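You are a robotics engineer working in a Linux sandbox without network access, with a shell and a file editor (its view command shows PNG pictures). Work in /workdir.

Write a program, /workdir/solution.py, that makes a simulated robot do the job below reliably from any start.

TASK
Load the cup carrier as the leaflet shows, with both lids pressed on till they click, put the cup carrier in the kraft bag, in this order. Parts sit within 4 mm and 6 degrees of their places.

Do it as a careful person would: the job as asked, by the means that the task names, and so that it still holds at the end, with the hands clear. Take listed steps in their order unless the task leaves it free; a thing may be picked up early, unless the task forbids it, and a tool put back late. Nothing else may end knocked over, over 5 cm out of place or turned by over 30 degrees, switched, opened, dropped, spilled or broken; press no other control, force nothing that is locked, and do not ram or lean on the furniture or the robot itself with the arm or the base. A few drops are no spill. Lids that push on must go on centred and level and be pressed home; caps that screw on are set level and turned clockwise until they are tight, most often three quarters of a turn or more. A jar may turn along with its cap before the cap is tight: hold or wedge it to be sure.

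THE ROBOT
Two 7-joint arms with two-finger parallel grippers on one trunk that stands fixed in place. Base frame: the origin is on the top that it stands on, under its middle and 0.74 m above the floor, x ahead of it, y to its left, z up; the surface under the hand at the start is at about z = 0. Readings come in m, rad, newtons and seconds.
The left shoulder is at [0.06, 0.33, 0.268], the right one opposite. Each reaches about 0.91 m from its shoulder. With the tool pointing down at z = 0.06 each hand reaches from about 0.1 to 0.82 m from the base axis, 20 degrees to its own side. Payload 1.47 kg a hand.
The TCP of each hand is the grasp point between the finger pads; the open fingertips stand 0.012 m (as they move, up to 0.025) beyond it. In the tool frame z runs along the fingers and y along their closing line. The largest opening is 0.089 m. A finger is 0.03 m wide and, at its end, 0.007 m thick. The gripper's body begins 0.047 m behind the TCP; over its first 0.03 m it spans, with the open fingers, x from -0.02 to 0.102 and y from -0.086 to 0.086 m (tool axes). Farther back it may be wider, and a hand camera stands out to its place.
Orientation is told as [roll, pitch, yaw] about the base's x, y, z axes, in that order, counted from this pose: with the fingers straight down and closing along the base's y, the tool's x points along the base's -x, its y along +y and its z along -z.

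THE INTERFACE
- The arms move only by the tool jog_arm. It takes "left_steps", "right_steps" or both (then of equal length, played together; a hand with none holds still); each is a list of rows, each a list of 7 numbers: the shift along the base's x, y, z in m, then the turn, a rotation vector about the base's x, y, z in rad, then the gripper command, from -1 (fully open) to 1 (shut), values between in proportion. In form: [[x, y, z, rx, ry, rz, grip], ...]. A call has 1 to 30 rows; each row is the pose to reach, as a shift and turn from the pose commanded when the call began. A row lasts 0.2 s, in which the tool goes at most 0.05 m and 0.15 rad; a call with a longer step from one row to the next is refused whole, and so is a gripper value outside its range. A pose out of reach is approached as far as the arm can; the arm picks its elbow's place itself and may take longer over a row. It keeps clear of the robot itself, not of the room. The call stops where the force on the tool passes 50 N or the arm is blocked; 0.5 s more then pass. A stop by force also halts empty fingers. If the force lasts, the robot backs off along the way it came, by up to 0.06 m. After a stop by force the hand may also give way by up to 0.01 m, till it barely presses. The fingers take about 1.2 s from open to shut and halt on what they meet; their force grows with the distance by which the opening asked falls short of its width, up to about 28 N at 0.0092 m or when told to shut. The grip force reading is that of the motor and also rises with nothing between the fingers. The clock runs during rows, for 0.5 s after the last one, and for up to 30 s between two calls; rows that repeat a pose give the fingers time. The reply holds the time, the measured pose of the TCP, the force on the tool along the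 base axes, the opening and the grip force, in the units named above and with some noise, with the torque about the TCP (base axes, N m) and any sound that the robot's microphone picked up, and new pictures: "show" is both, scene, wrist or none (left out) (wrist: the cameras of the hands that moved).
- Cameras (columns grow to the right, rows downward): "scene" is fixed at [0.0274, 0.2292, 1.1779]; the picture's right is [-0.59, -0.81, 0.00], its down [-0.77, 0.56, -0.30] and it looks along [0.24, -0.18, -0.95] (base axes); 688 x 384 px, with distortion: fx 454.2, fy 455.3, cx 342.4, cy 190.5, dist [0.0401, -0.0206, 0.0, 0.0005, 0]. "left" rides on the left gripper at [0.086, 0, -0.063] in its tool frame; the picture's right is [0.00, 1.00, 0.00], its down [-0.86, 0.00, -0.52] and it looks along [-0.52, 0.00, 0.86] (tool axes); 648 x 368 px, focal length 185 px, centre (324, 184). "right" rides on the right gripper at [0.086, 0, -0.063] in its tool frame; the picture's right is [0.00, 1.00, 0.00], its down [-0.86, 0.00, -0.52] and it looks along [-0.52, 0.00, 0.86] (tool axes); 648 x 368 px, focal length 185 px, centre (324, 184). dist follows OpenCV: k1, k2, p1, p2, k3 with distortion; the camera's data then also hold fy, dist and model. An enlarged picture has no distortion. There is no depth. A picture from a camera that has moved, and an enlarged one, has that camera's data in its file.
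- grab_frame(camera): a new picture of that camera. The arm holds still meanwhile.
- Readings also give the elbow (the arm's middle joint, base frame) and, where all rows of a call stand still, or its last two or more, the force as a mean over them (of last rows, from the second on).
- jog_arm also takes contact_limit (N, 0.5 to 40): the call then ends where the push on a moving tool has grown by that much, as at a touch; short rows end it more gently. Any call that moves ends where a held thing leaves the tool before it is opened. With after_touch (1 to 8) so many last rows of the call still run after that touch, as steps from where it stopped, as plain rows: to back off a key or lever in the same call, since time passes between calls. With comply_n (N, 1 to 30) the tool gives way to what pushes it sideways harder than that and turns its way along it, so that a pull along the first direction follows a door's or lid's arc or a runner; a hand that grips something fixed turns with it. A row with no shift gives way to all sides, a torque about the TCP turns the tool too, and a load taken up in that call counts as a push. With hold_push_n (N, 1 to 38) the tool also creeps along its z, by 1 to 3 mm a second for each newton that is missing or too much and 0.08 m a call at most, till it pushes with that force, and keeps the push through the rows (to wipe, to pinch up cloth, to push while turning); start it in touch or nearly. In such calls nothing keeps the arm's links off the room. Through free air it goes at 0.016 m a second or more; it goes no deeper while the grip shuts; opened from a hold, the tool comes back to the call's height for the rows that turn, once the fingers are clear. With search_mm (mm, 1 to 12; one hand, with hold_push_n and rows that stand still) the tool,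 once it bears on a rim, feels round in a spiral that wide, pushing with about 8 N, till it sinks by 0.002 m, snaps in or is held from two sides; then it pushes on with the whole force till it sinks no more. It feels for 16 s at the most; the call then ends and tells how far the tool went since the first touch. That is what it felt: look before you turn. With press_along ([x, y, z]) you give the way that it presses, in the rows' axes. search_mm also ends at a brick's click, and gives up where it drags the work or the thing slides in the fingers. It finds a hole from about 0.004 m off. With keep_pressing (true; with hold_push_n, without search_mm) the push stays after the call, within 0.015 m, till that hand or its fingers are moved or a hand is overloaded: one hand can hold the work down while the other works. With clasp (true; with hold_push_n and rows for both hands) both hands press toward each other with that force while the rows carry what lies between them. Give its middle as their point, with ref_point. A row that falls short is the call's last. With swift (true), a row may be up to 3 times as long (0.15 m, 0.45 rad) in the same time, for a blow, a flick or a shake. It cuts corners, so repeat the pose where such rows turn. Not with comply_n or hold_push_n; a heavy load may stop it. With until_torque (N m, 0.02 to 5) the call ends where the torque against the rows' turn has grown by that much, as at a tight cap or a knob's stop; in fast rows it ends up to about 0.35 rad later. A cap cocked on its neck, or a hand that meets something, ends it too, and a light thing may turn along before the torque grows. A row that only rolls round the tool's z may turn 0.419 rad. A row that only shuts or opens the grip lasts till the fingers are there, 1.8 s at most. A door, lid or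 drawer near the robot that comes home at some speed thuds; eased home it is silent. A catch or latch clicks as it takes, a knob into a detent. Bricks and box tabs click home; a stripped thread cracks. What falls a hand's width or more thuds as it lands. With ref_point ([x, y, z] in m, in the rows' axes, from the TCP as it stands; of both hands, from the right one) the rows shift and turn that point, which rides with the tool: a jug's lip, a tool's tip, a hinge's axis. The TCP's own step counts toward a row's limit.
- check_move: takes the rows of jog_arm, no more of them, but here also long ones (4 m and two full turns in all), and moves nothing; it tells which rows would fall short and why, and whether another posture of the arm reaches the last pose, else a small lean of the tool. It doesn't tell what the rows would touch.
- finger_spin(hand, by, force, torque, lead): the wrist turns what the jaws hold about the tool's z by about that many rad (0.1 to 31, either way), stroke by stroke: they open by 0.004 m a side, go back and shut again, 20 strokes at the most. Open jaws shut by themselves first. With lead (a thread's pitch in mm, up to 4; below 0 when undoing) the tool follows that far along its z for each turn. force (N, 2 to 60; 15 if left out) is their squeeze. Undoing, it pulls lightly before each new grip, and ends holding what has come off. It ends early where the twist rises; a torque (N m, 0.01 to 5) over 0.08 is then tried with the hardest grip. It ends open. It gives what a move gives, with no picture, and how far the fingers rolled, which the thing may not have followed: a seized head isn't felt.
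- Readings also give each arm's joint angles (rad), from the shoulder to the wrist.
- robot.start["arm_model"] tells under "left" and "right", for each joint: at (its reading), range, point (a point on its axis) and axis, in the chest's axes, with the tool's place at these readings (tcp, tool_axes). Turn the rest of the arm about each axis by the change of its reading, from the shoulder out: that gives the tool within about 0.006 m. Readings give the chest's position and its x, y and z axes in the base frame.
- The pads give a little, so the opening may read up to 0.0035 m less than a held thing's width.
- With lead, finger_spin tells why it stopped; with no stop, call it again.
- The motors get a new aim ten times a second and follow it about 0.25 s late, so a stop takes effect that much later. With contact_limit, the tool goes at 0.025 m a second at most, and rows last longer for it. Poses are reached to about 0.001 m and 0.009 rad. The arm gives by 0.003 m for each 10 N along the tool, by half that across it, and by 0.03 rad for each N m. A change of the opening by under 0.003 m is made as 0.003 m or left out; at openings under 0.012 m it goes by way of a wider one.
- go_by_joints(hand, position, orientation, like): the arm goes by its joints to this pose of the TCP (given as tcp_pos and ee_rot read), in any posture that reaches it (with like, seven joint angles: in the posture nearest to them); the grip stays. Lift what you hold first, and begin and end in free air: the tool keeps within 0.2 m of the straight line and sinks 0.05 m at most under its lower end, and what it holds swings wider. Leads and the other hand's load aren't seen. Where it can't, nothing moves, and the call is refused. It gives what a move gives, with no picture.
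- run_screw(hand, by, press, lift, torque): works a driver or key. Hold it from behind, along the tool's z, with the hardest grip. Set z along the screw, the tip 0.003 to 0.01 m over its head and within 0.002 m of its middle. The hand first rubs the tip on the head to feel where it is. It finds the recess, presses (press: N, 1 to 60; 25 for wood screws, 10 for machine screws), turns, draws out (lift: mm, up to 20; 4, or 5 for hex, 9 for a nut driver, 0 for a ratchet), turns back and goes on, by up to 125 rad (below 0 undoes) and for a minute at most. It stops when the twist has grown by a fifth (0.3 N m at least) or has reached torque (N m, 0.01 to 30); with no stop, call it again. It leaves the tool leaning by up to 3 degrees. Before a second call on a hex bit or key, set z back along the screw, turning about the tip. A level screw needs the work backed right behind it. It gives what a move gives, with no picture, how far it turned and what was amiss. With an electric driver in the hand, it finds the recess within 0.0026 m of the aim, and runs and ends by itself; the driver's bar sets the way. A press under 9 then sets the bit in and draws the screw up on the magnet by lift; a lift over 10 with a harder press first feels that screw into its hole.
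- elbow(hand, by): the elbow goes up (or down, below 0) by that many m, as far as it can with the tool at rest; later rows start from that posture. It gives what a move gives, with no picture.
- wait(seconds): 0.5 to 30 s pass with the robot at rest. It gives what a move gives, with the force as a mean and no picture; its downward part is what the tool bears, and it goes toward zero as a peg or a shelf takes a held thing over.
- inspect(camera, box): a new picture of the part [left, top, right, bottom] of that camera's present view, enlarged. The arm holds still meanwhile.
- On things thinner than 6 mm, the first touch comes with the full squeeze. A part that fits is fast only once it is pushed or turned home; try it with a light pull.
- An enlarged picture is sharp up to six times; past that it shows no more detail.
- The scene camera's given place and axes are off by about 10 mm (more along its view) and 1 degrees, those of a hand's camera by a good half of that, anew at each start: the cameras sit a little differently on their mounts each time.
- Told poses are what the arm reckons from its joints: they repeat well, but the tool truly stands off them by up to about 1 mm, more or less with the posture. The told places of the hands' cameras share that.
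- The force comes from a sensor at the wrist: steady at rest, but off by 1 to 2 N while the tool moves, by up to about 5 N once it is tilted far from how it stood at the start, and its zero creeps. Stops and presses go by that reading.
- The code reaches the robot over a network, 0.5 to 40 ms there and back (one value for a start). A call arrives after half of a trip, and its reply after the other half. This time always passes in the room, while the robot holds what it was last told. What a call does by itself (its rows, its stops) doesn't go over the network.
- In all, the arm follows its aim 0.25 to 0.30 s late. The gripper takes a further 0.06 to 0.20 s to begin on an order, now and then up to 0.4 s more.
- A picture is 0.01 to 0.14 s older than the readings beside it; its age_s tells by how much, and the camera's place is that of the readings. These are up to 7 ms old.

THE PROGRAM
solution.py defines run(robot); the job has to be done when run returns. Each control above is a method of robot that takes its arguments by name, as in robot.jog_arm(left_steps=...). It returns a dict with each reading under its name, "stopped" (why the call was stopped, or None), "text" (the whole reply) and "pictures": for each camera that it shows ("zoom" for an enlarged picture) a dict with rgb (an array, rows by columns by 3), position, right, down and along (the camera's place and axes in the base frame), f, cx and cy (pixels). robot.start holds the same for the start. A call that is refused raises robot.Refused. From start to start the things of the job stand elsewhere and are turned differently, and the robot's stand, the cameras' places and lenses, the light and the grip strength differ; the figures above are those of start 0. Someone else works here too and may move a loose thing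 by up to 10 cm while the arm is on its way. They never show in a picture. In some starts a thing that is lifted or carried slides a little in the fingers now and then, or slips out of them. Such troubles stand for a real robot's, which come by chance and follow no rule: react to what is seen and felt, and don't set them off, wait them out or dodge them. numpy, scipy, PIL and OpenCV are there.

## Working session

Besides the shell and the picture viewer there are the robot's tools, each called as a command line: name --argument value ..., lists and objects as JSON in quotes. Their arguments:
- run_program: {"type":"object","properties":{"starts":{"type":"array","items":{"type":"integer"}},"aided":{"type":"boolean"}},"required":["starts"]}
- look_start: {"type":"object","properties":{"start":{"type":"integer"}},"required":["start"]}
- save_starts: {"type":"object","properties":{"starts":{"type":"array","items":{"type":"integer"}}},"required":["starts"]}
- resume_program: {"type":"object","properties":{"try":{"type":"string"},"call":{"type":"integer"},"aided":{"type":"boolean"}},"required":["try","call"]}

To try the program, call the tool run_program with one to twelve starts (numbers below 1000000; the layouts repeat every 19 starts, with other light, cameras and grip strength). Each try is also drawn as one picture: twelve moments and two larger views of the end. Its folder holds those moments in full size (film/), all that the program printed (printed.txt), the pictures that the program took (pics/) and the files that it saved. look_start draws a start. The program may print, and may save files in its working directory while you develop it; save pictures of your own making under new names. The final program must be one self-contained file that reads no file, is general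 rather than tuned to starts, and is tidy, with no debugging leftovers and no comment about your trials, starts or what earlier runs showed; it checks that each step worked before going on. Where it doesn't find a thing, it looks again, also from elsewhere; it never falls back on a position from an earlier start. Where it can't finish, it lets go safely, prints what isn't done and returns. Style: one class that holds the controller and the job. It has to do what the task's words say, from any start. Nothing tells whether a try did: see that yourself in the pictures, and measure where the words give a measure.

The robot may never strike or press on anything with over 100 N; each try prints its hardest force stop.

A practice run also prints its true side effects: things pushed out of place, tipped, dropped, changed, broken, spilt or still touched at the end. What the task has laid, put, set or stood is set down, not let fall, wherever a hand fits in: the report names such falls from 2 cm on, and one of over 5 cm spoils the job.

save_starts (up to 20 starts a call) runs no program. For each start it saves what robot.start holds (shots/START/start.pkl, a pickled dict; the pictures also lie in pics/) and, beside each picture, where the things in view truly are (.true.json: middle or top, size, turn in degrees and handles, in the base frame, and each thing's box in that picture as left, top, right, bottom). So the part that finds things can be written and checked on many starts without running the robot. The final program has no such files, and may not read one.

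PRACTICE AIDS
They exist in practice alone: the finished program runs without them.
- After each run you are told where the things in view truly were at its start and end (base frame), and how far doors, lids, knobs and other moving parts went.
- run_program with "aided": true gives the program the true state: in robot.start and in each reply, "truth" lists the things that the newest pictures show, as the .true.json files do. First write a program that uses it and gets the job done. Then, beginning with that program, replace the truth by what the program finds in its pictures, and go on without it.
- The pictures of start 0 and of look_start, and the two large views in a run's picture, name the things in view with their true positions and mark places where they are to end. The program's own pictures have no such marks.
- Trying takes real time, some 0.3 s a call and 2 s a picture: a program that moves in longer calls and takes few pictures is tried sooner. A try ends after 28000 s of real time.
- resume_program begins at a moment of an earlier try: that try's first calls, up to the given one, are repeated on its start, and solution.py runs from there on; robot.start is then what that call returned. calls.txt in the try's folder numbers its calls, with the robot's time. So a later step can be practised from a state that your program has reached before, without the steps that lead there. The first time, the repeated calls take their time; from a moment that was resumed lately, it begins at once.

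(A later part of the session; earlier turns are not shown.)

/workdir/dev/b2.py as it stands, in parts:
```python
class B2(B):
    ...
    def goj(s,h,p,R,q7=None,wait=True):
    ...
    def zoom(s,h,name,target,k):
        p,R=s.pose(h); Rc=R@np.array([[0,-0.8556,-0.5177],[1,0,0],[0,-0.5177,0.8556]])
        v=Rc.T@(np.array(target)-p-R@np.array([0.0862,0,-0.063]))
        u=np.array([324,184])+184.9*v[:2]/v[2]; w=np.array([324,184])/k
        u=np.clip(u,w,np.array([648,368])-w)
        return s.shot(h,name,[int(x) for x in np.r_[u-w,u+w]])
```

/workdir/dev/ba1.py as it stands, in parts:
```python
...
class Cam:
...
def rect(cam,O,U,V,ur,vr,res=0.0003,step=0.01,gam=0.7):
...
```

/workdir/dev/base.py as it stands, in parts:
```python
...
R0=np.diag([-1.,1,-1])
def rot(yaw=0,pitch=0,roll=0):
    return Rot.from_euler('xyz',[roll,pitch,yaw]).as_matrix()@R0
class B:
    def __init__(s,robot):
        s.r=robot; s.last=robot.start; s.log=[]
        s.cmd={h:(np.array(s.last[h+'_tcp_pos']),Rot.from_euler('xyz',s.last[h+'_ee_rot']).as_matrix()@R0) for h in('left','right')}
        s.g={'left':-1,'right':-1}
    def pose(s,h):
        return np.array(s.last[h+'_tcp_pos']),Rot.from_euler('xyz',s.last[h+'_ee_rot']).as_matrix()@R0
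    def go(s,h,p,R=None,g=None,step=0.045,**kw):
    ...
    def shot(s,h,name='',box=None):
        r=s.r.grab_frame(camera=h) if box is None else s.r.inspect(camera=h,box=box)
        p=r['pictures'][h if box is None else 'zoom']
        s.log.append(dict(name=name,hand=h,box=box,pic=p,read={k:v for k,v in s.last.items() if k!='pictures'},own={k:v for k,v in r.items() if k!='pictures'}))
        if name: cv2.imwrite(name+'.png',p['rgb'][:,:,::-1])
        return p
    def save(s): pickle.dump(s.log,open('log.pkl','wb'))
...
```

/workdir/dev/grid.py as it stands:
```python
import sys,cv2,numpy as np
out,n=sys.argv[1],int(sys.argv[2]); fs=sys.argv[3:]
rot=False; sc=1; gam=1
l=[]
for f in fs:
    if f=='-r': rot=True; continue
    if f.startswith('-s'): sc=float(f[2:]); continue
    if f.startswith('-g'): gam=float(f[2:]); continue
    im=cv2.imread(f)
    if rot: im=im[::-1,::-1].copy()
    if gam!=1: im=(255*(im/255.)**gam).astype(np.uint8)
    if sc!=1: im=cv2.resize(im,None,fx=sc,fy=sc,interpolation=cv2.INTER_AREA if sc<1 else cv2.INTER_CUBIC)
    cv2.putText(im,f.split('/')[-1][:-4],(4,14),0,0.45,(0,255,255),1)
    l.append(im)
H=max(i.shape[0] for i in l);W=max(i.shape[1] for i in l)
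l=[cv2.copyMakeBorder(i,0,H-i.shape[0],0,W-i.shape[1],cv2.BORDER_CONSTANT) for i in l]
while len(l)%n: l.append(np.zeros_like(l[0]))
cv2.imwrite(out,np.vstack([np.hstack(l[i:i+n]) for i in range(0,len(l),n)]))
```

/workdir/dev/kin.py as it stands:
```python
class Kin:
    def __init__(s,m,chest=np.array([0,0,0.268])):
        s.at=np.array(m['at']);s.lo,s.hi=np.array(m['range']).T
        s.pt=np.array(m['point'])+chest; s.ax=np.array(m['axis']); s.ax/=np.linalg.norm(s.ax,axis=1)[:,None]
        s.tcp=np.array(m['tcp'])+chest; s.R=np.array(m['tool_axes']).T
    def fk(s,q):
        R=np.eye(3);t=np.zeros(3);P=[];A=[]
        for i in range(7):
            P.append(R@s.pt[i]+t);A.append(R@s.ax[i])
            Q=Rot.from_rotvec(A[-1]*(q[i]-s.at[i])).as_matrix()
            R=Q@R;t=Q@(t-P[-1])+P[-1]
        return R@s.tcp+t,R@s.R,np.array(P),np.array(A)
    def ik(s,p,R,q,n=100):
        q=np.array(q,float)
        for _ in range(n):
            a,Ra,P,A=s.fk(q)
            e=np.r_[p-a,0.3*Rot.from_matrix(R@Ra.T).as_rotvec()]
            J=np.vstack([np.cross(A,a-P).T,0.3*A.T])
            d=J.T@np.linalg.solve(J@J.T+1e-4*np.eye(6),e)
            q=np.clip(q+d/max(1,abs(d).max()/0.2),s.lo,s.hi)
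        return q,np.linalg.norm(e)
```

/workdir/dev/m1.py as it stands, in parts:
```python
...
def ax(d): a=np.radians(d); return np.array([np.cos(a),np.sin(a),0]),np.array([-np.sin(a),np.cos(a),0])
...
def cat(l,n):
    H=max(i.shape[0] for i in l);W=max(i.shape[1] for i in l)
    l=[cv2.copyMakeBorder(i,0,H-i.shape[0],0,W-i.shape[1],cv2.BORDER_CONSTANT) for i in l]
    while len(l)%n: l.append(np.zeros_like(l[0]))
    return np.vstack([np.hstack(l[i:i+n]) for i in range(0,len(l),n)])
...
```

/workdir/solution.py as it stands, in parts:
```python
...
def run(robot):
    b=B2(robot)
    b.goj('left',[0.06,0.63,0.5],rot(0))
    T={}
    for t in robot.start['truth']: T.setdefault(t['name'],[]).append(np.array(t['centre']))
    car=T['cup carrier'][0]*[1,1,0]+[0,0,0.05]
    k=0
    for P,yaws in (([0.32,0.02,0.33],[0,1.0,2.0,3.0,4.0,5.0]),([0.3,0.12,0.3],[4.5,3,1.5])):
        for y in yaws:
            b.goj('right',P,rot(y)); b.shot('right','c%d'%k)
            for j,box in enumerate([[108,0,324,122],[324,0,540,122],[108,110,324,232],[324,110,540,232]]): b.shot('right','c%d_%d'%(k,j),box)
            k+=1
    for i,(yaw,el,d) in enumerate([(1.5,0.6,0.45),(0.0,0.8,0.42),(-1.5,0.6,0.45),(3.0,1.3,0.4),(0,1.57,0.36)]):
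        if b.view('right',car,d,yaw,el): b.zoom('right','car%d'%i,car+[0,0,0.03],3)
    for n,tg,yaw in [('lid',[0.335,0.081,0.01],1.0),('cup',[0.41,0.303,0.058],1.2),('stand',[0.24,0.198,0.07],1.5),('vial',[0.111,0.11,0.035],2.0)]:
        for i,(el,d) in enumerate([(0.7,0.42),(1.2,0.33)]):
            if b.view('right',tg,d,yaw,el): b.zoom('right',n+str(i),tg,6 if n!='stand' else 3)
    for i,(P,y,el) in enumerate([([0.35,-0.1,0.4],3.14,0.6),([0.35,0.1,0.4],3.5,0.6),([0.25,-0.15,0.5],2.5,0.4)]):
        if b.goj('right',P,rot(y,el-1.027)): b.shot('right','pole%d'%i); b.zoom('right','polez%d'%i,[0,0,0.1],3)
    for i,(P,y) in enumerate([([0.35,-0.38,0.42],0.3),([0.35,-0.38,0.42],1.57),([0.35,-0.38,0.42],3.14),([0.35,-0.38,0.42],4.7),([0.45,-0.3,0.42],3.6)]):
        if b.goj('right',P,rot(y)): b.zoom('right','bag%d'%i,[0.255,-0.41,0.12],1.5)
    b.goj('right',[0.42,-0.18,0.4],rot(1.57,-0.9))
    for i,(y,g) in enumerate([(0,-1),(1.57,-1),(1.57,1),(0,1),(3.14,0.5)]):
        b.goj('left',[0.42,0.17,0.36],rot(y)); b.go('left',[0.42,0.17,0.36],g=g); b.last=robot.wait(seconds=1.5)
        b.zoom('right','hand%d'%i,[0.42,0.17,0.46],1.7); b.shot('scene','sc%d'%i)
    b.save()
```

View /workdir/pics/a.png

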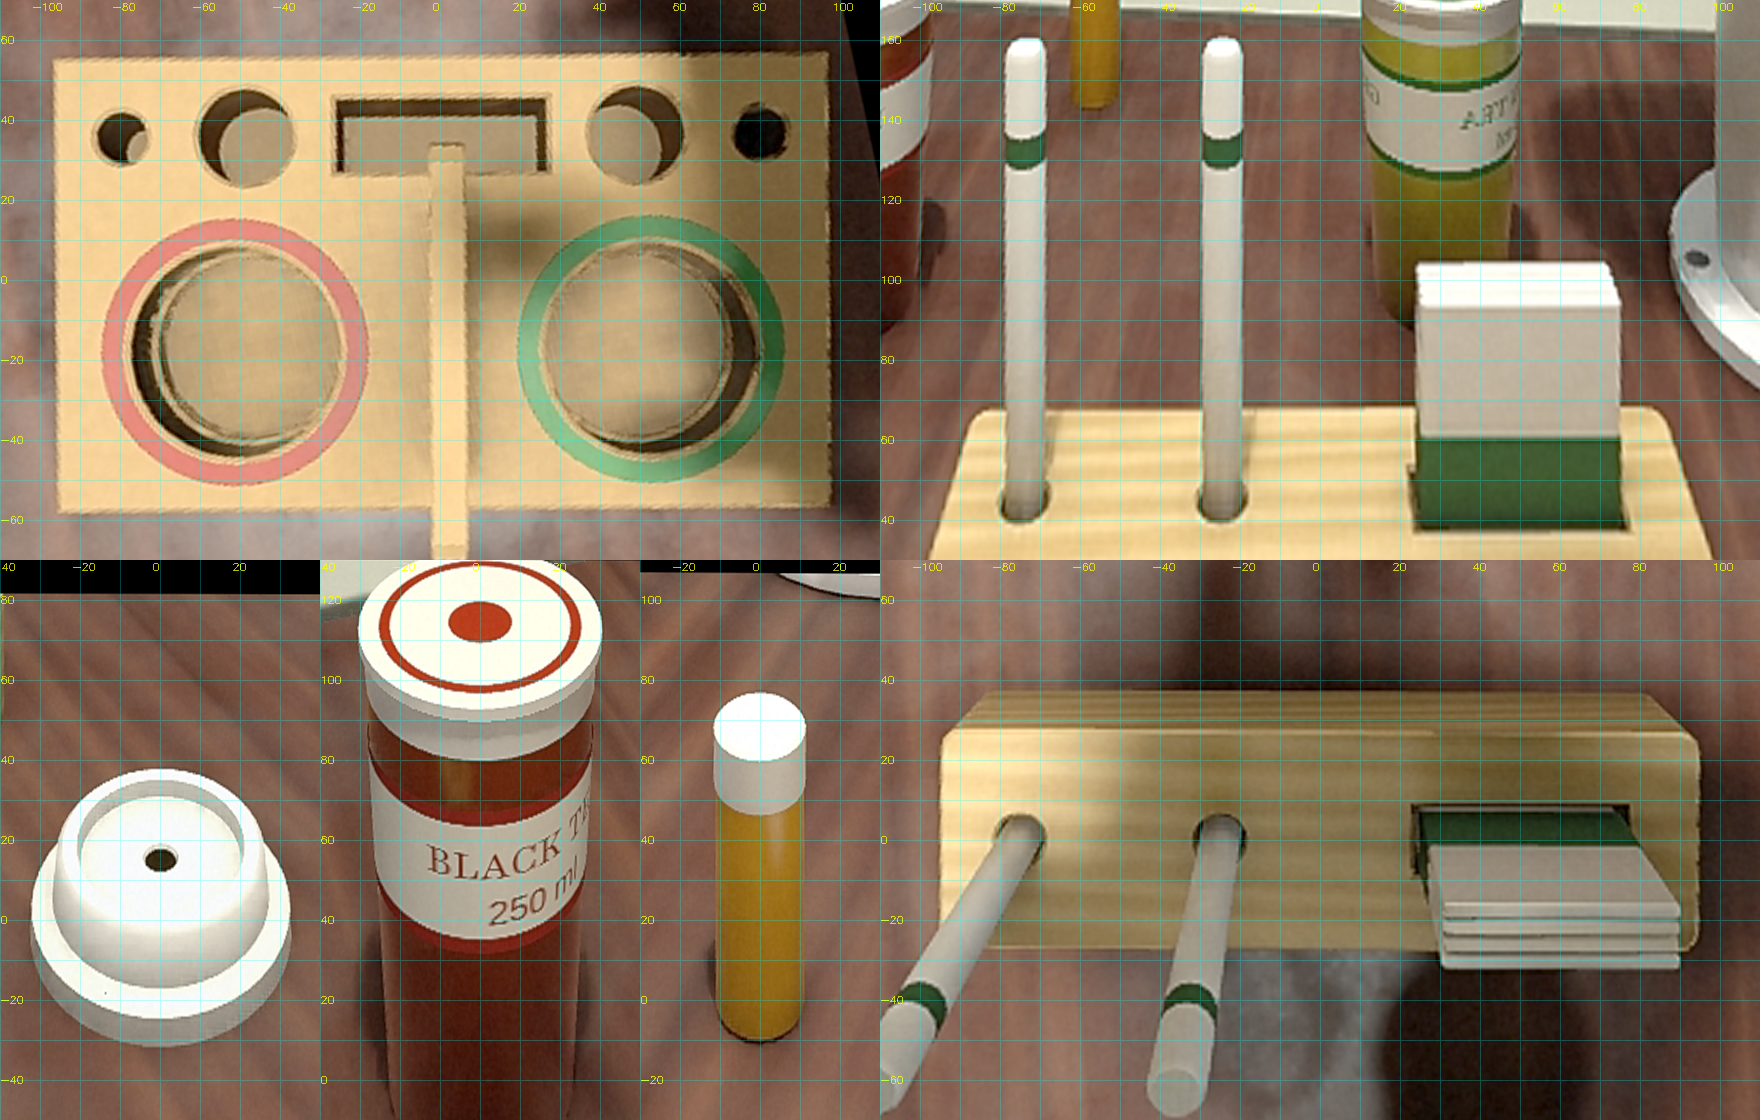

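View /workdir/pics/b.png

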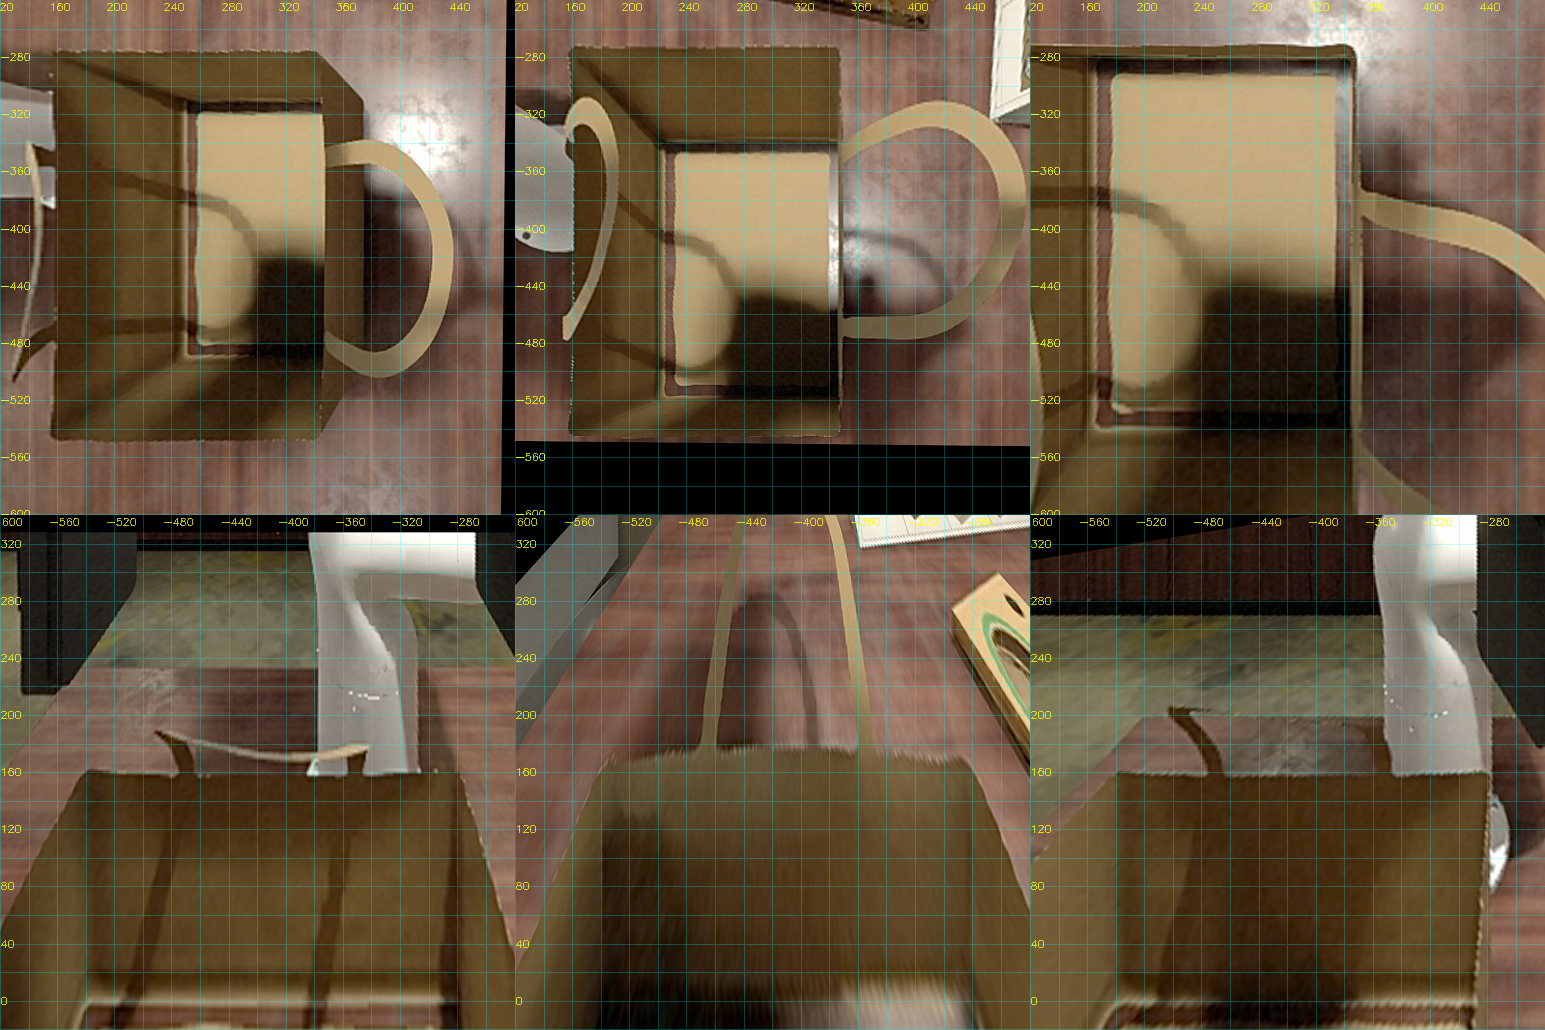

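```bash
cd /workdir; cat > dev/e5.py <<'E'
def run(robot):
    b=B2(robot)
    T={}
    for t in robot.start['truth']: T.setdefault(t['name'],[]).append(t)
    c=T['cup carrier'][0]; cy=np.radians(c['yaw']); C=np.array(c['centre'])*[1,1,0]
    def car(x,y,z): return C+Rot.from_euler('z',cy).apply([x,y,z])
    def rep(h,tag):
        r=b.last; extra=[l for l in r['text'].split('\n') if not l.startswith(('left_','right_','chest','time')) and 'joints allow' not in l]
        print('##',tag,'p',r[h+'_tcp_pos'],'F',r[h+'_contact_force'],r.get(h+'_mean force'),'T',r[h+'_ft_torque'],'w',r[h+'_grip_width'],r[h+'_gripper_force'],r['stopped'],extra)
    def grip(h,w):
        b.g[h]=float(np.clip(1-2*w/0.089,-1,1)); b.last=robot.jog_arm(**{h+'_steps':[[0,0,0,0,0,0,b.g[h]]]*3}); rep(h,'grip %.3f'%w)
    def tr(name):
        r=robot.grab_frame(camera='scene'); print([ (t['centre'],t['yaw'],t['tilt'],t['foot_top_z']) for t in r['truth'] if name in t['name']])
    def move(h,name,src,dst,zg,Rs,Rd,wopen,wgrip,lim=5,over=0.006,after=None):
        src=np.array(src,float);up=np.array([0,0,1.])
        grip(h,wopen); b.goj(h,[*src[:2],0.33],Rs); b.go(h,[*src[:2],zg+0.05]); b.shot(h,name+'_a'); b.go(h,[*src[:2],zg],contact_limit=8);rep(h,'down')
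        grip(h,wgrip); b.go(h,[*src[:2],0.33]); b.last=robot.wait(seconds=0.5); rep(h,'lifted'); b.shot(h,name+'_b')
        b.goj(h,[*dst[:2],0.33],Rd); z=zg-src[2]+dst[2]
        b.go(h,[*dst[:2],z+0.06]); b.shot(h,name+'_c'); tr(name)
        b.go(h,[*dst[:2],z-over],contact_limit=lim); rep(h,'set expected z %.4f'%z); b.last=robot.wait(seconds=0.5); rep(h,'wait')
        if after: after(h)
        grip(h,wopen); p=b.cmd[h][0]; b.go(h,[*p[:2],0.25]);b.shot(h,name+'_d'); b.go(h,[*p[:2],0.33]); tr(name)
    grip('right',0); b.goj('right',[0.243,-0.41,0.36],rot(1.57)); b.go('right',[0.243,-0.41,0.22],contact_limit=3); rep('right','bag handle'); b.shot('right','bagh'); b.go('right',[0.243,-0.41,0.4])
    b.goj('right',[0.2,-0.55,0.5],rot(0))
    move('left','vial',[0.353,0.426,0],car(0.049,0.036,0.004),0.075,rot(-0.5),rot(cy+3.14-0.3),0.04,0.012)
    move('left','napkin',[0.19,0.202,0.005],car(0,0.036,0.004),0.097,rot(np.radians(176+90),-0.3),rot(cy-1.5708,-0.3),0.066,0.044)
    move('left','black',[0.41,0.303,0],car(-0.0515,-0.0175,0.004),0.108,rot(-1),rot(cy-0.15),0.085,0.048,lim=8,over=0.01)
    def press(h):
        for f in (10,15,20,25,30):
            b.last=robot.jog_arm(left_steps=[[0,0,0,0,0,0,b.g[h]]]*5,hold_push_n=f); rep(h,'press %d'%f); b.cmd[h]=b.pose(h)
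            if 'click' in b.last['text']: break
    move('left','lid',[0.335,0.081,0],car(-0.0515,-0.0175,0.114),0.028,rot(-1),rot(cy-0.15),0.08,0.044,lim=5,over=0.008,after=press)
    move('left','straw',[0.315,0.193,0.005],car(-0.08,0.036,0.004),0.155,rot(3.0),rot(cy-0.8),0.026,0.002)
    b.save()
E
cat dev/base.py dev/kin.py dev/b2.py dev/e5.py > solution.py
```

```text
(no output)
```

run_program --starts '[5]' --aided true

```text
start 5: the program ran to its end; ended at 179 s after 123 calls; force stops 0; side effects: none; picture: runs/007_start5/film.png
truly, at the start (base frame, m): cup carrier middle [0.347, -0.093, 0.089], turned -12.0 degrees; black tea cup middle [0.41, 0.303, 0.058], turned -78.0 degrees; syrup vial middle [0.353, 0.426, 0.035], turned 5.0 degrees; green tea cup middle [0.205, 0.323, 0.058], turned -161.0 degrees; syrup vial middle [0.111, 0.11, 0.035], turned -77.0 degrees; paper-wrapped straw middle [0.315, 0.193, 0.08], turned -94.0 degrees; paper-wrapped straw middle [0.265, 0.196, 0.08], turned -94.0 degrees; napkin bundle middle [0.19, 0.202, 0.05], turned 176.0 degrees; sip lid middle [0.2, 0.069, 0.01], turned 85.0 degrees; sip lid middle [0.335, 0.081, 0.01], turned -120.0 degrees; kraft bag middle [0.259, -0.41, 0.075]
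truly, at the end (base frame, m): cup carrier middle [0.349, -0.095, 0.089], turned -13.0 degrees; black tea cup middle [0.294, -0.102, 0.069], turned -42.0 degrees; syrup vial middle [0.404, -0.07, 0.047], turned 179.0 degrees; green tea cup middle [0.205, 0.323, 0.058], turned -161.0 degrees; syrup vial middle [0.111, 0.11, 0.035], turned -77.0 degrees; paper-wrapped straw middle [0.278, -0.041, 0.087], turned 37.0 degrees; paper-wrapped straw middle [0.265, 0.197, 0.08], turned -94.0 degrees; napkin bundle middle [0.19, 0.202, 0.05], turned 176.0 degrees; sip lid middle [0.2, 0.069, 0.01], turned 85.0 degrees; sip lid middle [0.294, -0.102, 0.132], turned -84.0 degrees; kraft bag middle [0.258, -0.41, 0.075]; straw stand middle [0.24, 0.198, 0.02], turned 176.0 degrees; leaflet middle [0.603, -0.057, 0.133], turned -93.0 degrees
0.033, 1.105, 0.316] t 158.1
left go [0.315 0.193 0.155] err [0.     0.0005 0.    ] [-0.0033 -0.0016 -0.004 ] q [0.436, -0.548, 0.054, 2.763, 0.038, 0.923, 0.312] t 160.7
## down p [0.315, 0.1935, 0.155] F [-0.1, -0.1, 0.4] None T [0.01, -0.01, 0.0] w 0.0264 0.1 None []
## grip 0.002 p [0.3149, 0.1935, 0.155] F [-0.2, -0.1, 0.6] [-0.12, -0.11, 0.5] T [0.0, -0.02, 0.0] w 0.0101 19.7 None []
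left go [0.315 0.193 0.33 ] err [-0.0004  0.0002 -0.0002] [-0.0024 -0.0027  0.004 ] q [0.445, -0.653, 0.033, 2.32, 0.021, 1.47, 0.332] t 163.9
## lifted p [0.3146, 0.1933, 0.3299] F [0.1, -0.1, 0.1] [0.08, -0.15, 0.07] T [0.01, 0.02, 0.0] w 0.0101 20.3 None []
left [ 0.2762 -0.0412  0.33  ] q [1.344, -0.176, -0.274, 1.932, -0.045, 1.379, -3.07] dq 0.03 None
left go [ 0.2762 -0.0412  0.214 ] err [0.0001 0.0007 0.    ] [ 0.0012  0.0019 -0.0026] q [1.463, -0.127, -0.407, 2.21, -0.056, 1.052, -3.067] t 171.7
[([0.276, -0.04, 0.139], 36.0, 0, [0.064, 0.214]), ([0.265, 0.197, 0.08], -94.0, 0, [0.005, 0.155]), ([0.24, 0.198, 0.02], 176.0, 0, [0.0, 0.04])]
STOP stopped in row 2 (left hand): the force on the tool changed by as much as was asked; the commanded pose now lies on the row's line, as far along as the tool got
left go [ 0.2762 -0.0412  0.148 ] err [0.0006 0.0003 0.014 ] [ 0.0016 -0.0025 -0.0016] q [1.843, -0.068, -0.792, 2.297, -0.066, 0.895, -3.058] t 174.7
## set expected z 0.1540 p [0.2768, -0.0409, 0.162] F [0.9, -0.5, 0.6] None T [0.05, -0.12, 0.0] w 0.0101 20.1 stopped in row 2 (left hand): the force on the tool changed by as much as was asked; the commanded pose now lies on the row's line, as far along as the tool got ["stopped in row 2 (left hand): the force on the tool changed by as much as was asked; the commanded pose now lies on the row's line, as far along as the tool got"]
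## wait p [0.2766, -0.0411, 0.162] F [-0.2, 0.0, 0.3] [0.0, -0.08, 0.59] T [0.02, -0.08, 0.01] w 0.0101 20.2 None []
## grip 0.026 p [0.2766, -0.0411, 0.162] F [-0.4, -0.1, 0.2] [-0.37, -0.01, 0.19] T [0.01, -0.06, 0.01] w 0.0257 0.0 None []
left go [ 0.2768 -0.0409  0.25  ] err [-0.0007 -0.0001  0.0001] [-0.0042 -0.0027 -0.002 ] q [1.81, -0.202, -0.714, 2.14, -0.148, 1.155, -2.988] t 178.3
left go [ 0.2768 -0.0409  0.33  ] err [-0.0011 -0.0002 -0.0005] [-0.0034 -0.0021 -0.002 ] q [1.794, -0.225, -0.665, 1.934, -0.145, 1.386, -2.985] t 179.3
[([0.278, -0.041, 0.087], 37.0, 0, [0.012, 0.162]), ([0.265, 0.197, 0.08], -94.0, 0, [0.005, 0.155]), ([0.24, 0.198, 0.02], 176.0, 0, [0.0, 0.04])]
```

```bash
cd /workdir/runs/007_start5; grep -v '^left\|^right' printed.txt | cut -c1-260
```

```text
## grip 0.000 p [0.2997, -0.1146, 0.5321] F [0.0, -0.1, 0.2] [0.02, 0.03, 0.04] T [0.01, 0.0, 0.0] w 0.0 23.0 None []
## bag handle p [0.2428, -0.4098, 0.2203] F [-0.2, 0.0, 0.1] None T [0.01, -0.02, 0.0] w 0.0 22.4 None []
## grip 0.040 p [0.2813, 0.1536, 0.5535] F [0.0, 0.0, 0.0] [0.0, 0.05, 0.0] T [0.0, 0.0, 0.0] w 0.0403 0.0 None []
## down p [0.3531, 0.4259, 0.0748] F [0.0, 0.2, 0.3] None T [-0.02, -0.01, 0.01] w 0.0403 0.0 None []
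## grip 0.012 p [0.3531, 0.4259, 0.0747] F [-0.1, 0.2, 0.2] [-0.04, 0.19, 0.23] T [-0.03, -0.01, 0.01] w 0.0216 23.7 None []
## lifted p [0.3525, 0.4259, 0.3299] F [0.1, 0.1, -0.4] [0.04, 0.06, -0.25] T [-0.01, 0.01, 0.01] w 0.0216 22.9 None []
[([0.402, -0.067, 0.097], -176.0, 0, [0.062, 0.133]), ([0.111, 0.11, 0.035], -77.0, 0, [0.0, 0.07])]
STOP stopped in row 2 (left hand): the force on the tool changed by as much as was asked; the commanded pose now lies on the row's line, as far along as the tool got
## set expected z 0.0790 p [0.4026, -0.0685, 0.0892] F [-0.2, 0.6, 0.9] None T [-0.02, -0.01, 0.01] w 0.0216 23.3 stopped in row 2 (left hand): the force on the tool changed by as much as was asked; the commanded pose now lies on the row's line, as far along a
## wait p [0.4027, -0.0686, 0.0892] F [-0.2, 0.3, 0.7] [-0.26, 0.41, 0.75] T [-0.01, -0.02, 0.01] w 0.0216 22.7 None []
## grip 0.040 p [0.4021, -0.0682, 0.0892] F [-0.2, 0.1, 0.3] [-0.21, 0.11, 0.36] T [-0.02, -0.04, 0.01] w 0.0396 0.0 None []
[([0.402, -0.067, 0.047], -176.0, 0, [0.012, 0.082]), ([0.111, 0.11, 0.035], -77.0, 0, [0.0, 0.07])]
## grip 0.066 p [0.4019, -0.0677, 0.3299] F [0.0, 0.1, 0.2] [-0.04, 0.05, 0.16] T [-0.01, 0.01, 0.0] w 0.0655 0.1 None []
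## down p [0.19, 0.2025, 0.14] F [-0.2, 0.1, 0.2] None T [-0.01, -0.03, 0.01] w 0.0655 0.1 None ["left hand out of reach, approached as far as the arm can: row 1 (row 1: the arm would meet the robot's body; short by 0.018 m and 0.0 rad)"]
## grip 0.044 p [0.19, 0.2026, 0.1399] F [-0.3, 0.0, 0.1] [-0.17, 0.07, 0.14] T [0.01, -0.04, 0.02] w 0.0437 0.1 None []
## lifted p [0.1901, 0.2022, 0.3722] F [-0.3, 0.0, 0.4] [-0.29, 0.06, 0.47] T [0.02, -0.04, 0.01] w 0.0437 0.0 None []
[([0.19, 0.202, 0.05], 176.0, 0, [0.005, 0.095])]
## set expected z 0.0960 p [0.3542, -0.0576, 0.0899] F [0.0, 0.0, 0.5] None T [0.03, 0.01, 0.0] w 0.0437 0.0 None []
## wait p [0.3542, -0.0576, 0.0902] F [0.1, -0.1, 0.5] [0.06, -0.02, 0.48] T [0.03, 0.01, 0.0] w 0.0437 0.1 None []
## grip 0.066 p [0.3542, -0.0576, 0.0902] F [-0.3, 0.1, 0.5] [-0.19, 0.05, 0.53] T [0.02, 0.01, 0.0] w 0.0655 0.0 None []
[([0.19, 0.202, 0.05], 176.0, 0, [0.005, 0.095])]
## grip 0.085 p [0.3545, -0.0571, 0.3302] F [0.1, 0.1, 0.0] [0.02, 0.06, 0.01] T [0.0, 0.01, -0.01] w 0.0845 0.0 None []
## down p [0.41, 0.3022, 0.1082] F [-0.2, -0.1, 0.3] None T [0.02, -0.03, 0.0] w 0.0845 0.0 None []
## grip 0.048 p [0.41, 0.3022, 0.1083] F [-0.4, 0.0, 0.6] [-0.25, 0.09, 0.41] T [0.0, -0.01, 0.01] w 0.0588 27.6 None []
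## lifted p [0.4102, 0.3024, 0.3298] F [0.0, 0.0, -2.3] [-0.04, -0.05, -2.34] T [0.0, -0.01, 0.0] w 0.0588 28.4 None []
[([0.292, -0.098, 0.122], -42.0, 0, [0.064, 0.179])]
STOP stopped in row 2 (left hand): the force on the tool changed by as much as was asked; the commanded pose now lies on the row's line, as far along as the tool got
## set expected z 0.1120 p [0.2927, -0.099, 0.1203] F [0.2, -0.3, -1.8] None T [0.02, -0.02, 0.0] w 0.0588 28.5 stopped in row 2 (left hand): the force on the tool changed by as much as was asked; the commanded pose now lies on the row's line, as far along as 
## wait p [0.2928, -0.0991, 0.1203] F [0.0, -0.2, -2.2] [0.1, -0.21, -2.06] T [0.04, -0.01, 0.0] w 0.0588 27.2 None []
## grip 0.085 p [0.2928, -0.0991, 0.1202] F [-0.3, -0.2, 0.3] [-0.19, -0.19, -0.09] T [0.04, -0.05, 0.01] w 0.0852 0.1 None []
[([0.292, -0.099, 0.069], -42.0, 0, [0.012, 0.127])]
## grip 0.080 p [0.293, -0.0991, 0.3299] F [-0.3, 0.0, 0.1] [-0.24, -0.12, 0.15] T [0.01, -0.05, 0.01] w 0.0799 0.1 None []
## down p [0.3352, 0.0811, 0.0279] F [0.1, -0.2, 0.3] None T [0.02, 0.01, 0.01] w 0.0799 0.1 None []
## grip 0.044 p [0.3361, 0.0805, 0.0303] F [-0.4, 0.7, 5.5] [-0.37, 0.44, 3.91] T [-0.03, 0.05, -0.02] w 0.0523 20.8 None []
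## lifted p [0.3353, 0.0816, 0.3301] F [-0.1, 0.0, 0.1] [0.01, -0.06, 0.11] T [-0.01, -0.01, 0.01] w 0.0523 21.2 None []
[([0.2, 0.069, 0.01], 85.0, 0, [0.0, 0.02]), ([0.293, -0.099, 0.18], -84.0, 0, [0.17, 0.19])]
STOP stopped in row 2 (left hand): the force on the tool changed by as much as was asked; the commanded pose now lies on the row's line, as far along as the tool got
## set expected z 0.1420 p [0.2931, -0.0998, 0.1554] F [-0.6, 0.3, 0.7] None T [-0.02, 0.0, 0.01] w 0.0523 20.0 stopped in row 2 (left hand): the force on the tool changed by as much as was asked; the commanded pose now lies on the row's line, as far along as 
## wait p [0.293, -0.0998, 0.1554] F [-0.4, 0.2, 0.4] [-0.49, 0.23, 0.46] T [-0.01, -0.01, 0.01] w 0.0523 20.2 None []
## press 10 p [0.2939, -0.1008, 0.1552] F [-1.3, 1.9, 9.5] [-1.5, 1.74, 8.62] T [0.13, 0.03, 0.02] w 0.0523 20.2 None []
## press 15 p [0.2943, -0.1016, 0.1552] F [-1.5, 2.6, 13.9] [-1.72, 2.81, 13.82] T [0.12, 0.0, 0.02] w 0.0523 20.2 None []
## press 20 p [0.2951, -0.1022, 0.154] F [-1.4, 3.3, 18.9] [-1.71, 3.28, 18.29] T [0.23, 0.01, 0.02] w 0.0523 20.1 None ['heard: snap']
## press 25 p [0.2951, -0.1033, 0.1536] F [-2.6, 4.7, 25.0] [-2.24, 4.42, 23.65] T [0.21, 0.02, -0.03] w 0.0523 20.9 None []
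## press 30 p [0.2953, -0.1035, 0.1526] F [-2.7, 6.2, 29.8] [-2.92, 6.14, 28.72] T [0.37, 0.0, -0.01] w 0.0523 26.8 None []
## grip 0.080 p [0.2949, -0.103, 0.1529] F [0.1, -0.1, 0.2] [-0.03, -0.01, 0.31] T [0.02, 0.02, 0.01] w 0.0804 0.2 None []
[([0.2, 0.069, 0.01], 85.0, 0, [0.0, 0.02]), ([0.294, -0.102, 0.132], -84.0, 0, [0.122, 0.142])]
## grip 0.026 p [0.2932, -0.099, 0.3111] F [-0.1, 0.0, -0.1] [-0.16, -0.05, -0.09] T [0.0, -0.01, 0.01] w 0.0264 0.2 None []
## down p [0.315, 0.1935, 0.155] F [-0.1, -0.1, 0.4] None T [0.01, -0.01, 0.0] w 0.0264 0.1 None []
## grip 0.002 p [0.3149, 0.1935, 0.155] F [-0.2, -0.1, 0.6] [-0.12, -0.11, 0.5] T [0.0, -0.02, 0.0] w 0.0101 19.7 None []
## lifted p [0.3146, 0.1933, 0.3299] F [0.1, -0.1, 0.1] [0.08, -0.15, 0.07] T [0.01, 0.02, 0.0] w 0.0101 20.3 None []
[([0.276, -0.04, 0.139], 36.0, 0, [0.064, 0.214]), ([0.265, 0.197, 0.08], -94.0, 0, [0.005, 0.155]), ([0.24, 0.198, 0.02], 176.0, 0, [0.0, 0.04])]
STOP stopped in row 2 (left hand): the force on the tool changed by as much as was asked; the commanded pose now lies on the row's line, as far along as the tool got
## set expected z 0.1540 p [0.2768, -0.0409, 0.162] F [0.9, -0.5, 0.6] None T [0.05, -0.12, 0.0] w 0.0101 20.1 stopped in row 2 (left hand): the force on the tool changed by as much as was asked; the commanded pose now lies on the row's line, as far along as t
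## wait p [0.2766, -0.0411, 0.162] F [-0.2, 0.0, 0.3] [0.0, -0.08, 0.59] T [0.02, -0.08, 0.01] w 0.0101 20.2 None []
## grip 0.026 p [0.2766, -0.0411, 0.162] F [-0.4, -0.1, 0.2] [-0.37, -0.01, 0.19] T [0.01, -0.06, 0.01] w 0.0257 0.0 None []
[([0.278, -0.041, 0.087], 37.0, 0, [0.012, 0.162]), ([0.265, 0.197, 0.08], -94.0, 0, [0.005, 0.155]), ([0.24, 0.198, 0.02], 176.0, 0, [0.0, 0.04])]
```

```bash
cd /workdir/runs/007_start5; ls film; python3 ../../dev/grid.py ../../pics/a.png 3 -g0.7 -s0.9 bagh.png film/00_*.png film/01_*.png vial_a.png vial_c.png straw_c.png black_c.png lid_c.png lid_d.png
```

```text
00_0s.png
01_21s.png
02_40s.png
03_50s.png
04_67s.png
05_75s.png
06_96s.png
07_106s.png
08_131s.png
09_150s.png
10_169s.png
11_179s.png
```

View /workdir/pics/a.png

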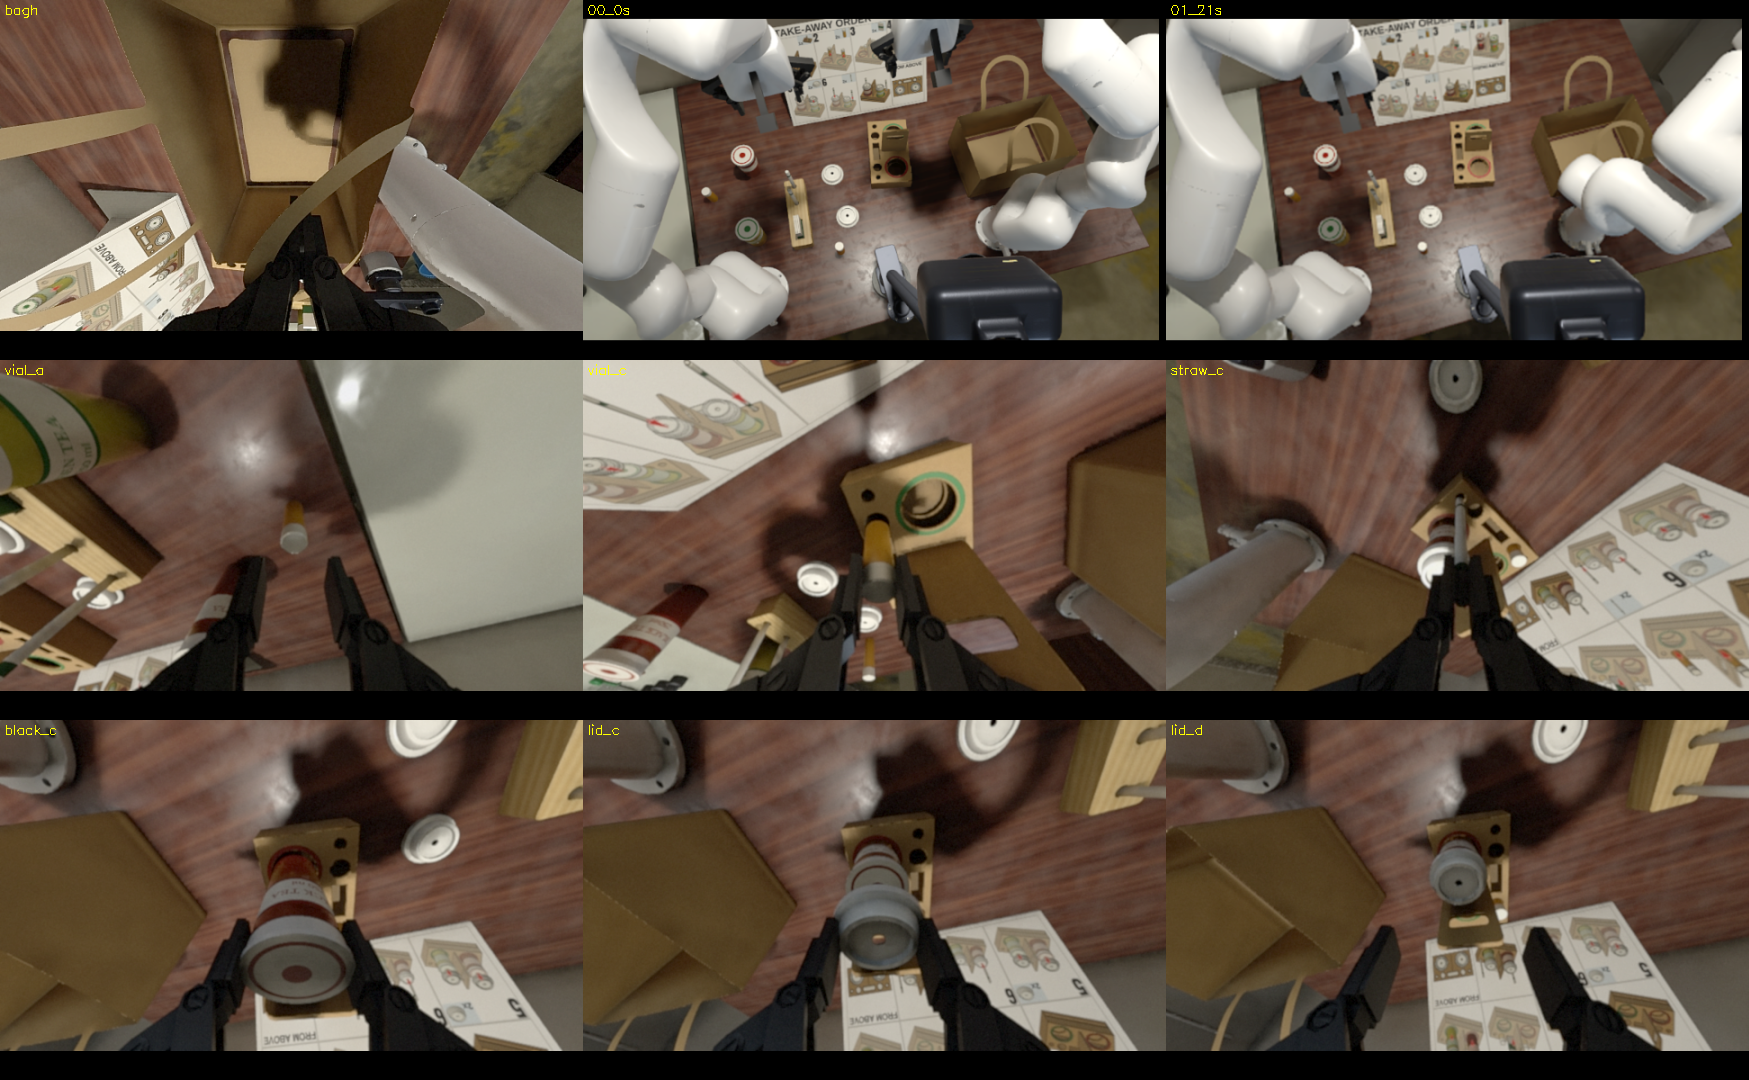

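```bash
cd /workdir; cat > dev/e6.py <<'E'
def run(robot):
    b=B2(robot)
    def goq(h,q):
        p,R,_,_=b.K[h].fk(np.array(q))
        try: b.last=robot.go_by_joints(hand=h,position=p.tolist(),orientation=Rot.from_matrix(R@R0).as_euler('xyz').tolist(),like=list(q))
        except robot.Refused as e: print('refused',q,e)
        b.last=robot.wait(seconds=0.5); b.cmd[h]=b.pose(h); print(q,b.last[h+'_joint angles'])
    b.goj('right',[0.25,-0.22,0.45],rot(1.8,-0.95))
    for i,q in enumerate([[0,-0.2,0,1.5,0,1.7,2.5],[-0.8,-0.2,0,1.5,0,1.7,2.5],[-1.57,-0.2,0,1.5,0,1.7,2.5],[-2.3,-0.2,0,1.5,0,1.7,2.5],[-3.0,-0.2,0,1.5,0,1.7,2.5]]):
        goq('left',q); b.zoom('right','arm%d'%i,[0.06,0.33,0.38],1.25)
    goq('left',[-2.3,-0.2,0,1.5,0,1.7,2.5]);goq('left',[-1.57,-0.2,0,1.5,0,1.7,2.5])
    b.goj('right',[0.5,0.1,0.42],rot(2.6,-0.95));b.zoom('right','arm5',[0.06,0.33,0.38],1.0)
    b.goj('right',[0.3,-0.3,0.42],rot(2.4,-0.8));b.zoom('right','pole3',[0.0,0.0,0.3],1.0)
    goq('right',[-0.7,-0.2,0,1.5,0,1.7,1.0]);goq('right',[-1.57,-0.2,0,1.5,0,1.7,0.2]);goq('right',[-1.9,-0.2,0,1.5,0,2.4,0.0]);b.shot('right','pole4')
    b.save()
E
cat dev/base.py dev/kin.py dev/b2.py dev/e6.py > solution.py
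```

```text
(no output)
```

run_program --starts '[5]' --aided true

```text
start 5: the program ran to its end; ended at 43 s after 33 calls; force stops 0; side effects: none; picture: runs/008_start5/film.png
truly, at the start (base frame, m): cup carrier middle [0.347, -0.093, 0.089], turned -12.0 degrees; black tea cup middle [0.41, 0.303, 0.058], turned -78.0 degrees; syrup vial middle [0.353, 0.426, 0.035], turned 5.0 degrees; green tea cup middle [0.205, 0.323, 0.058], turned -161.0 degrees; syrup vial middle [0.111, 0.11, 0.035], turned -77.0 degrees; paper-wrapped straw middle [0.315, 0.193, 0.08], turned -94.0 degrees; paper-wrapped straw middle [0.265, 0.196, 0.08], turned -94.0 degrees; napkin bundle middle [0.19, 0.202, 0.05], turned 176.0 degrees; sip lid middle [0.2, 0.069, 0.01], turned 85.0 degrees; sip lid middle [0.335, 0.081, 0.01], turned -120.0 degrees; kraft bag middle [0.259, -0.41, 0.075]
truly, at the end (base frame, m): cup carrier middle [0.347, -0.093, 0.089], turned -12.0 degrees; black tea cup middle [0.41, 0.303, 0.058], turned -78.0 degrees; syrup vial middle [0.353, 0.426, 0.035], turned 5.0 degrees; green tea cup middle [0.205, 0.323, 0.058], turned -161.0 degrees; syrup vial middle [0.111, 0.11, 0.035], turned -77.0 degrees; paper-wrapped straw middle [0.315, 0.193, 0.08], turned -94.0 degrees; paper-wrapped straw middle [0.265, 0.196, 0.08], turned -94.0 degrees; napkin bundle middle [0.19, 0.202, 0.05], turned 176.0 degrees; sip lid middle [0.2, 0.069, 0.01], turned 85.0 degrees; sip lid middle [0.335, 0.081, 0.01], turned -120.0 degrees; kraft bag middle [0.259, -0.41, 0.075]
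right [ 0.25 -0.22  0.45] q [0.058, -0.782, -0.288, 2.278, 0.724, 1.918, 1.381] dq 0.01 None
[0, -0.2, 0, 1.5, 0, 1.7, 2.5] [-0.031, -0.199, 0.024, 1.499, 0.007, 1.702, 2.492]
[-0.8, -0.2, 0, 1.5, 0, 1.7, 2.5] [-0.77, -0.197, -0.024, 1.497, -0.005, 1.702, 2.506]
[-1.57, -0.2, 0, 1.5, 0, 1.7, 2.5] [-1.522, -0.197, -0.037, 1.496, -0.01, 1.705, 2.51]
[-2.3, -0.2, 0, 1.5, 0, 1.7, 2.5] [-2.225, -0.204, -0.058, 1.503, -0.014, 1.702, 2.515]
[-3.0, -0.2, 0, 1.5, 0, 1.7, 2.5] [-2.902, -0.201, -0.075, 1.499, -0.021, 1.703, 2.52]
[-2.3, -0.2, 0, 1.5, 0, 1.7, 2.5] [-2.241, -0.199, -0.051, 1.497, -0.01, 1.702, 2.51]
[-1.57, -0.2, 0, 1.5, 0, 1.7, 2.5] [-1.541, -0.202, -0.024, 1.503, -0.005, 1.698, 2.501]
refused [0.5  0.1  0.42] it found no way there; nothing moved
right [ 0.3  -0.3   0.42] q [-0.065, -0.253, -0.188, 1.84, 0.403, 2.236, 0.649] dq 0.0 None
[-0.7, -0.2, 0, 1.5, 0, 1.7, 1.0] [-0.672, -0.197, -0.021, 1.497, -0.007, 1.703, 1.005]
[-1.57, -0.2, 0, 1.5, 0, 1.7, 0.2] [-1.501, -0.202, -0.054, 1.503, -0.012, 1.7, 0.216]
[-1.9, -0.2, 0, 1.5, 0, 2.4, 0.0] [-1.852, -0.204, -0.037, 1.503, -0.002, 2.398, 0.014]
```

```bash
cd /workdir; cat > dev/m3.py <<'E'
import sys; sys.path.insert(0,'/workdir/dev')
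from m1 import *
L8={l['name']:l for l in pickle.load(open('runs/008_start5/log.pkl','rb'))}
C8={k:Cam(v['pic'],x) for k,v in L8.items()}
X,Y=ax(0); S=np.array([0.06,0.33,0])
if __name__=='__main__':
    a=[rect(C8['arm0'],S,X,Z,(-0.2,0.42),(-0.02,0.8),0.0012,0.02),rect(C8['arm2'],S,X,Z,(-0.2,0.2),(-0.02,0.8),0.0012,0.02),rect(C8['arm4'],S,X,Z,(-0.42,0.2),(-0.02,0.8),0.0012,0.02),
    rect(C8['arm5'],S,Y,Z,(-0.2,0.42),(-0.02,0.8),0.0012,0.02),rect(C8['pole3'],S*0,X,Z,(-0.3,0.15),(-0.02,0.8),0.0012,0.02),rect(C8['arm0'],S*0,X,Z,(-0.3,0.15),(-0.02,0.8),0.0012,0.02)]
    cv2.imwrite('pics/a.png',cat(a,3))
E
python3 dev/m3.py
```

```text
(no output)
```

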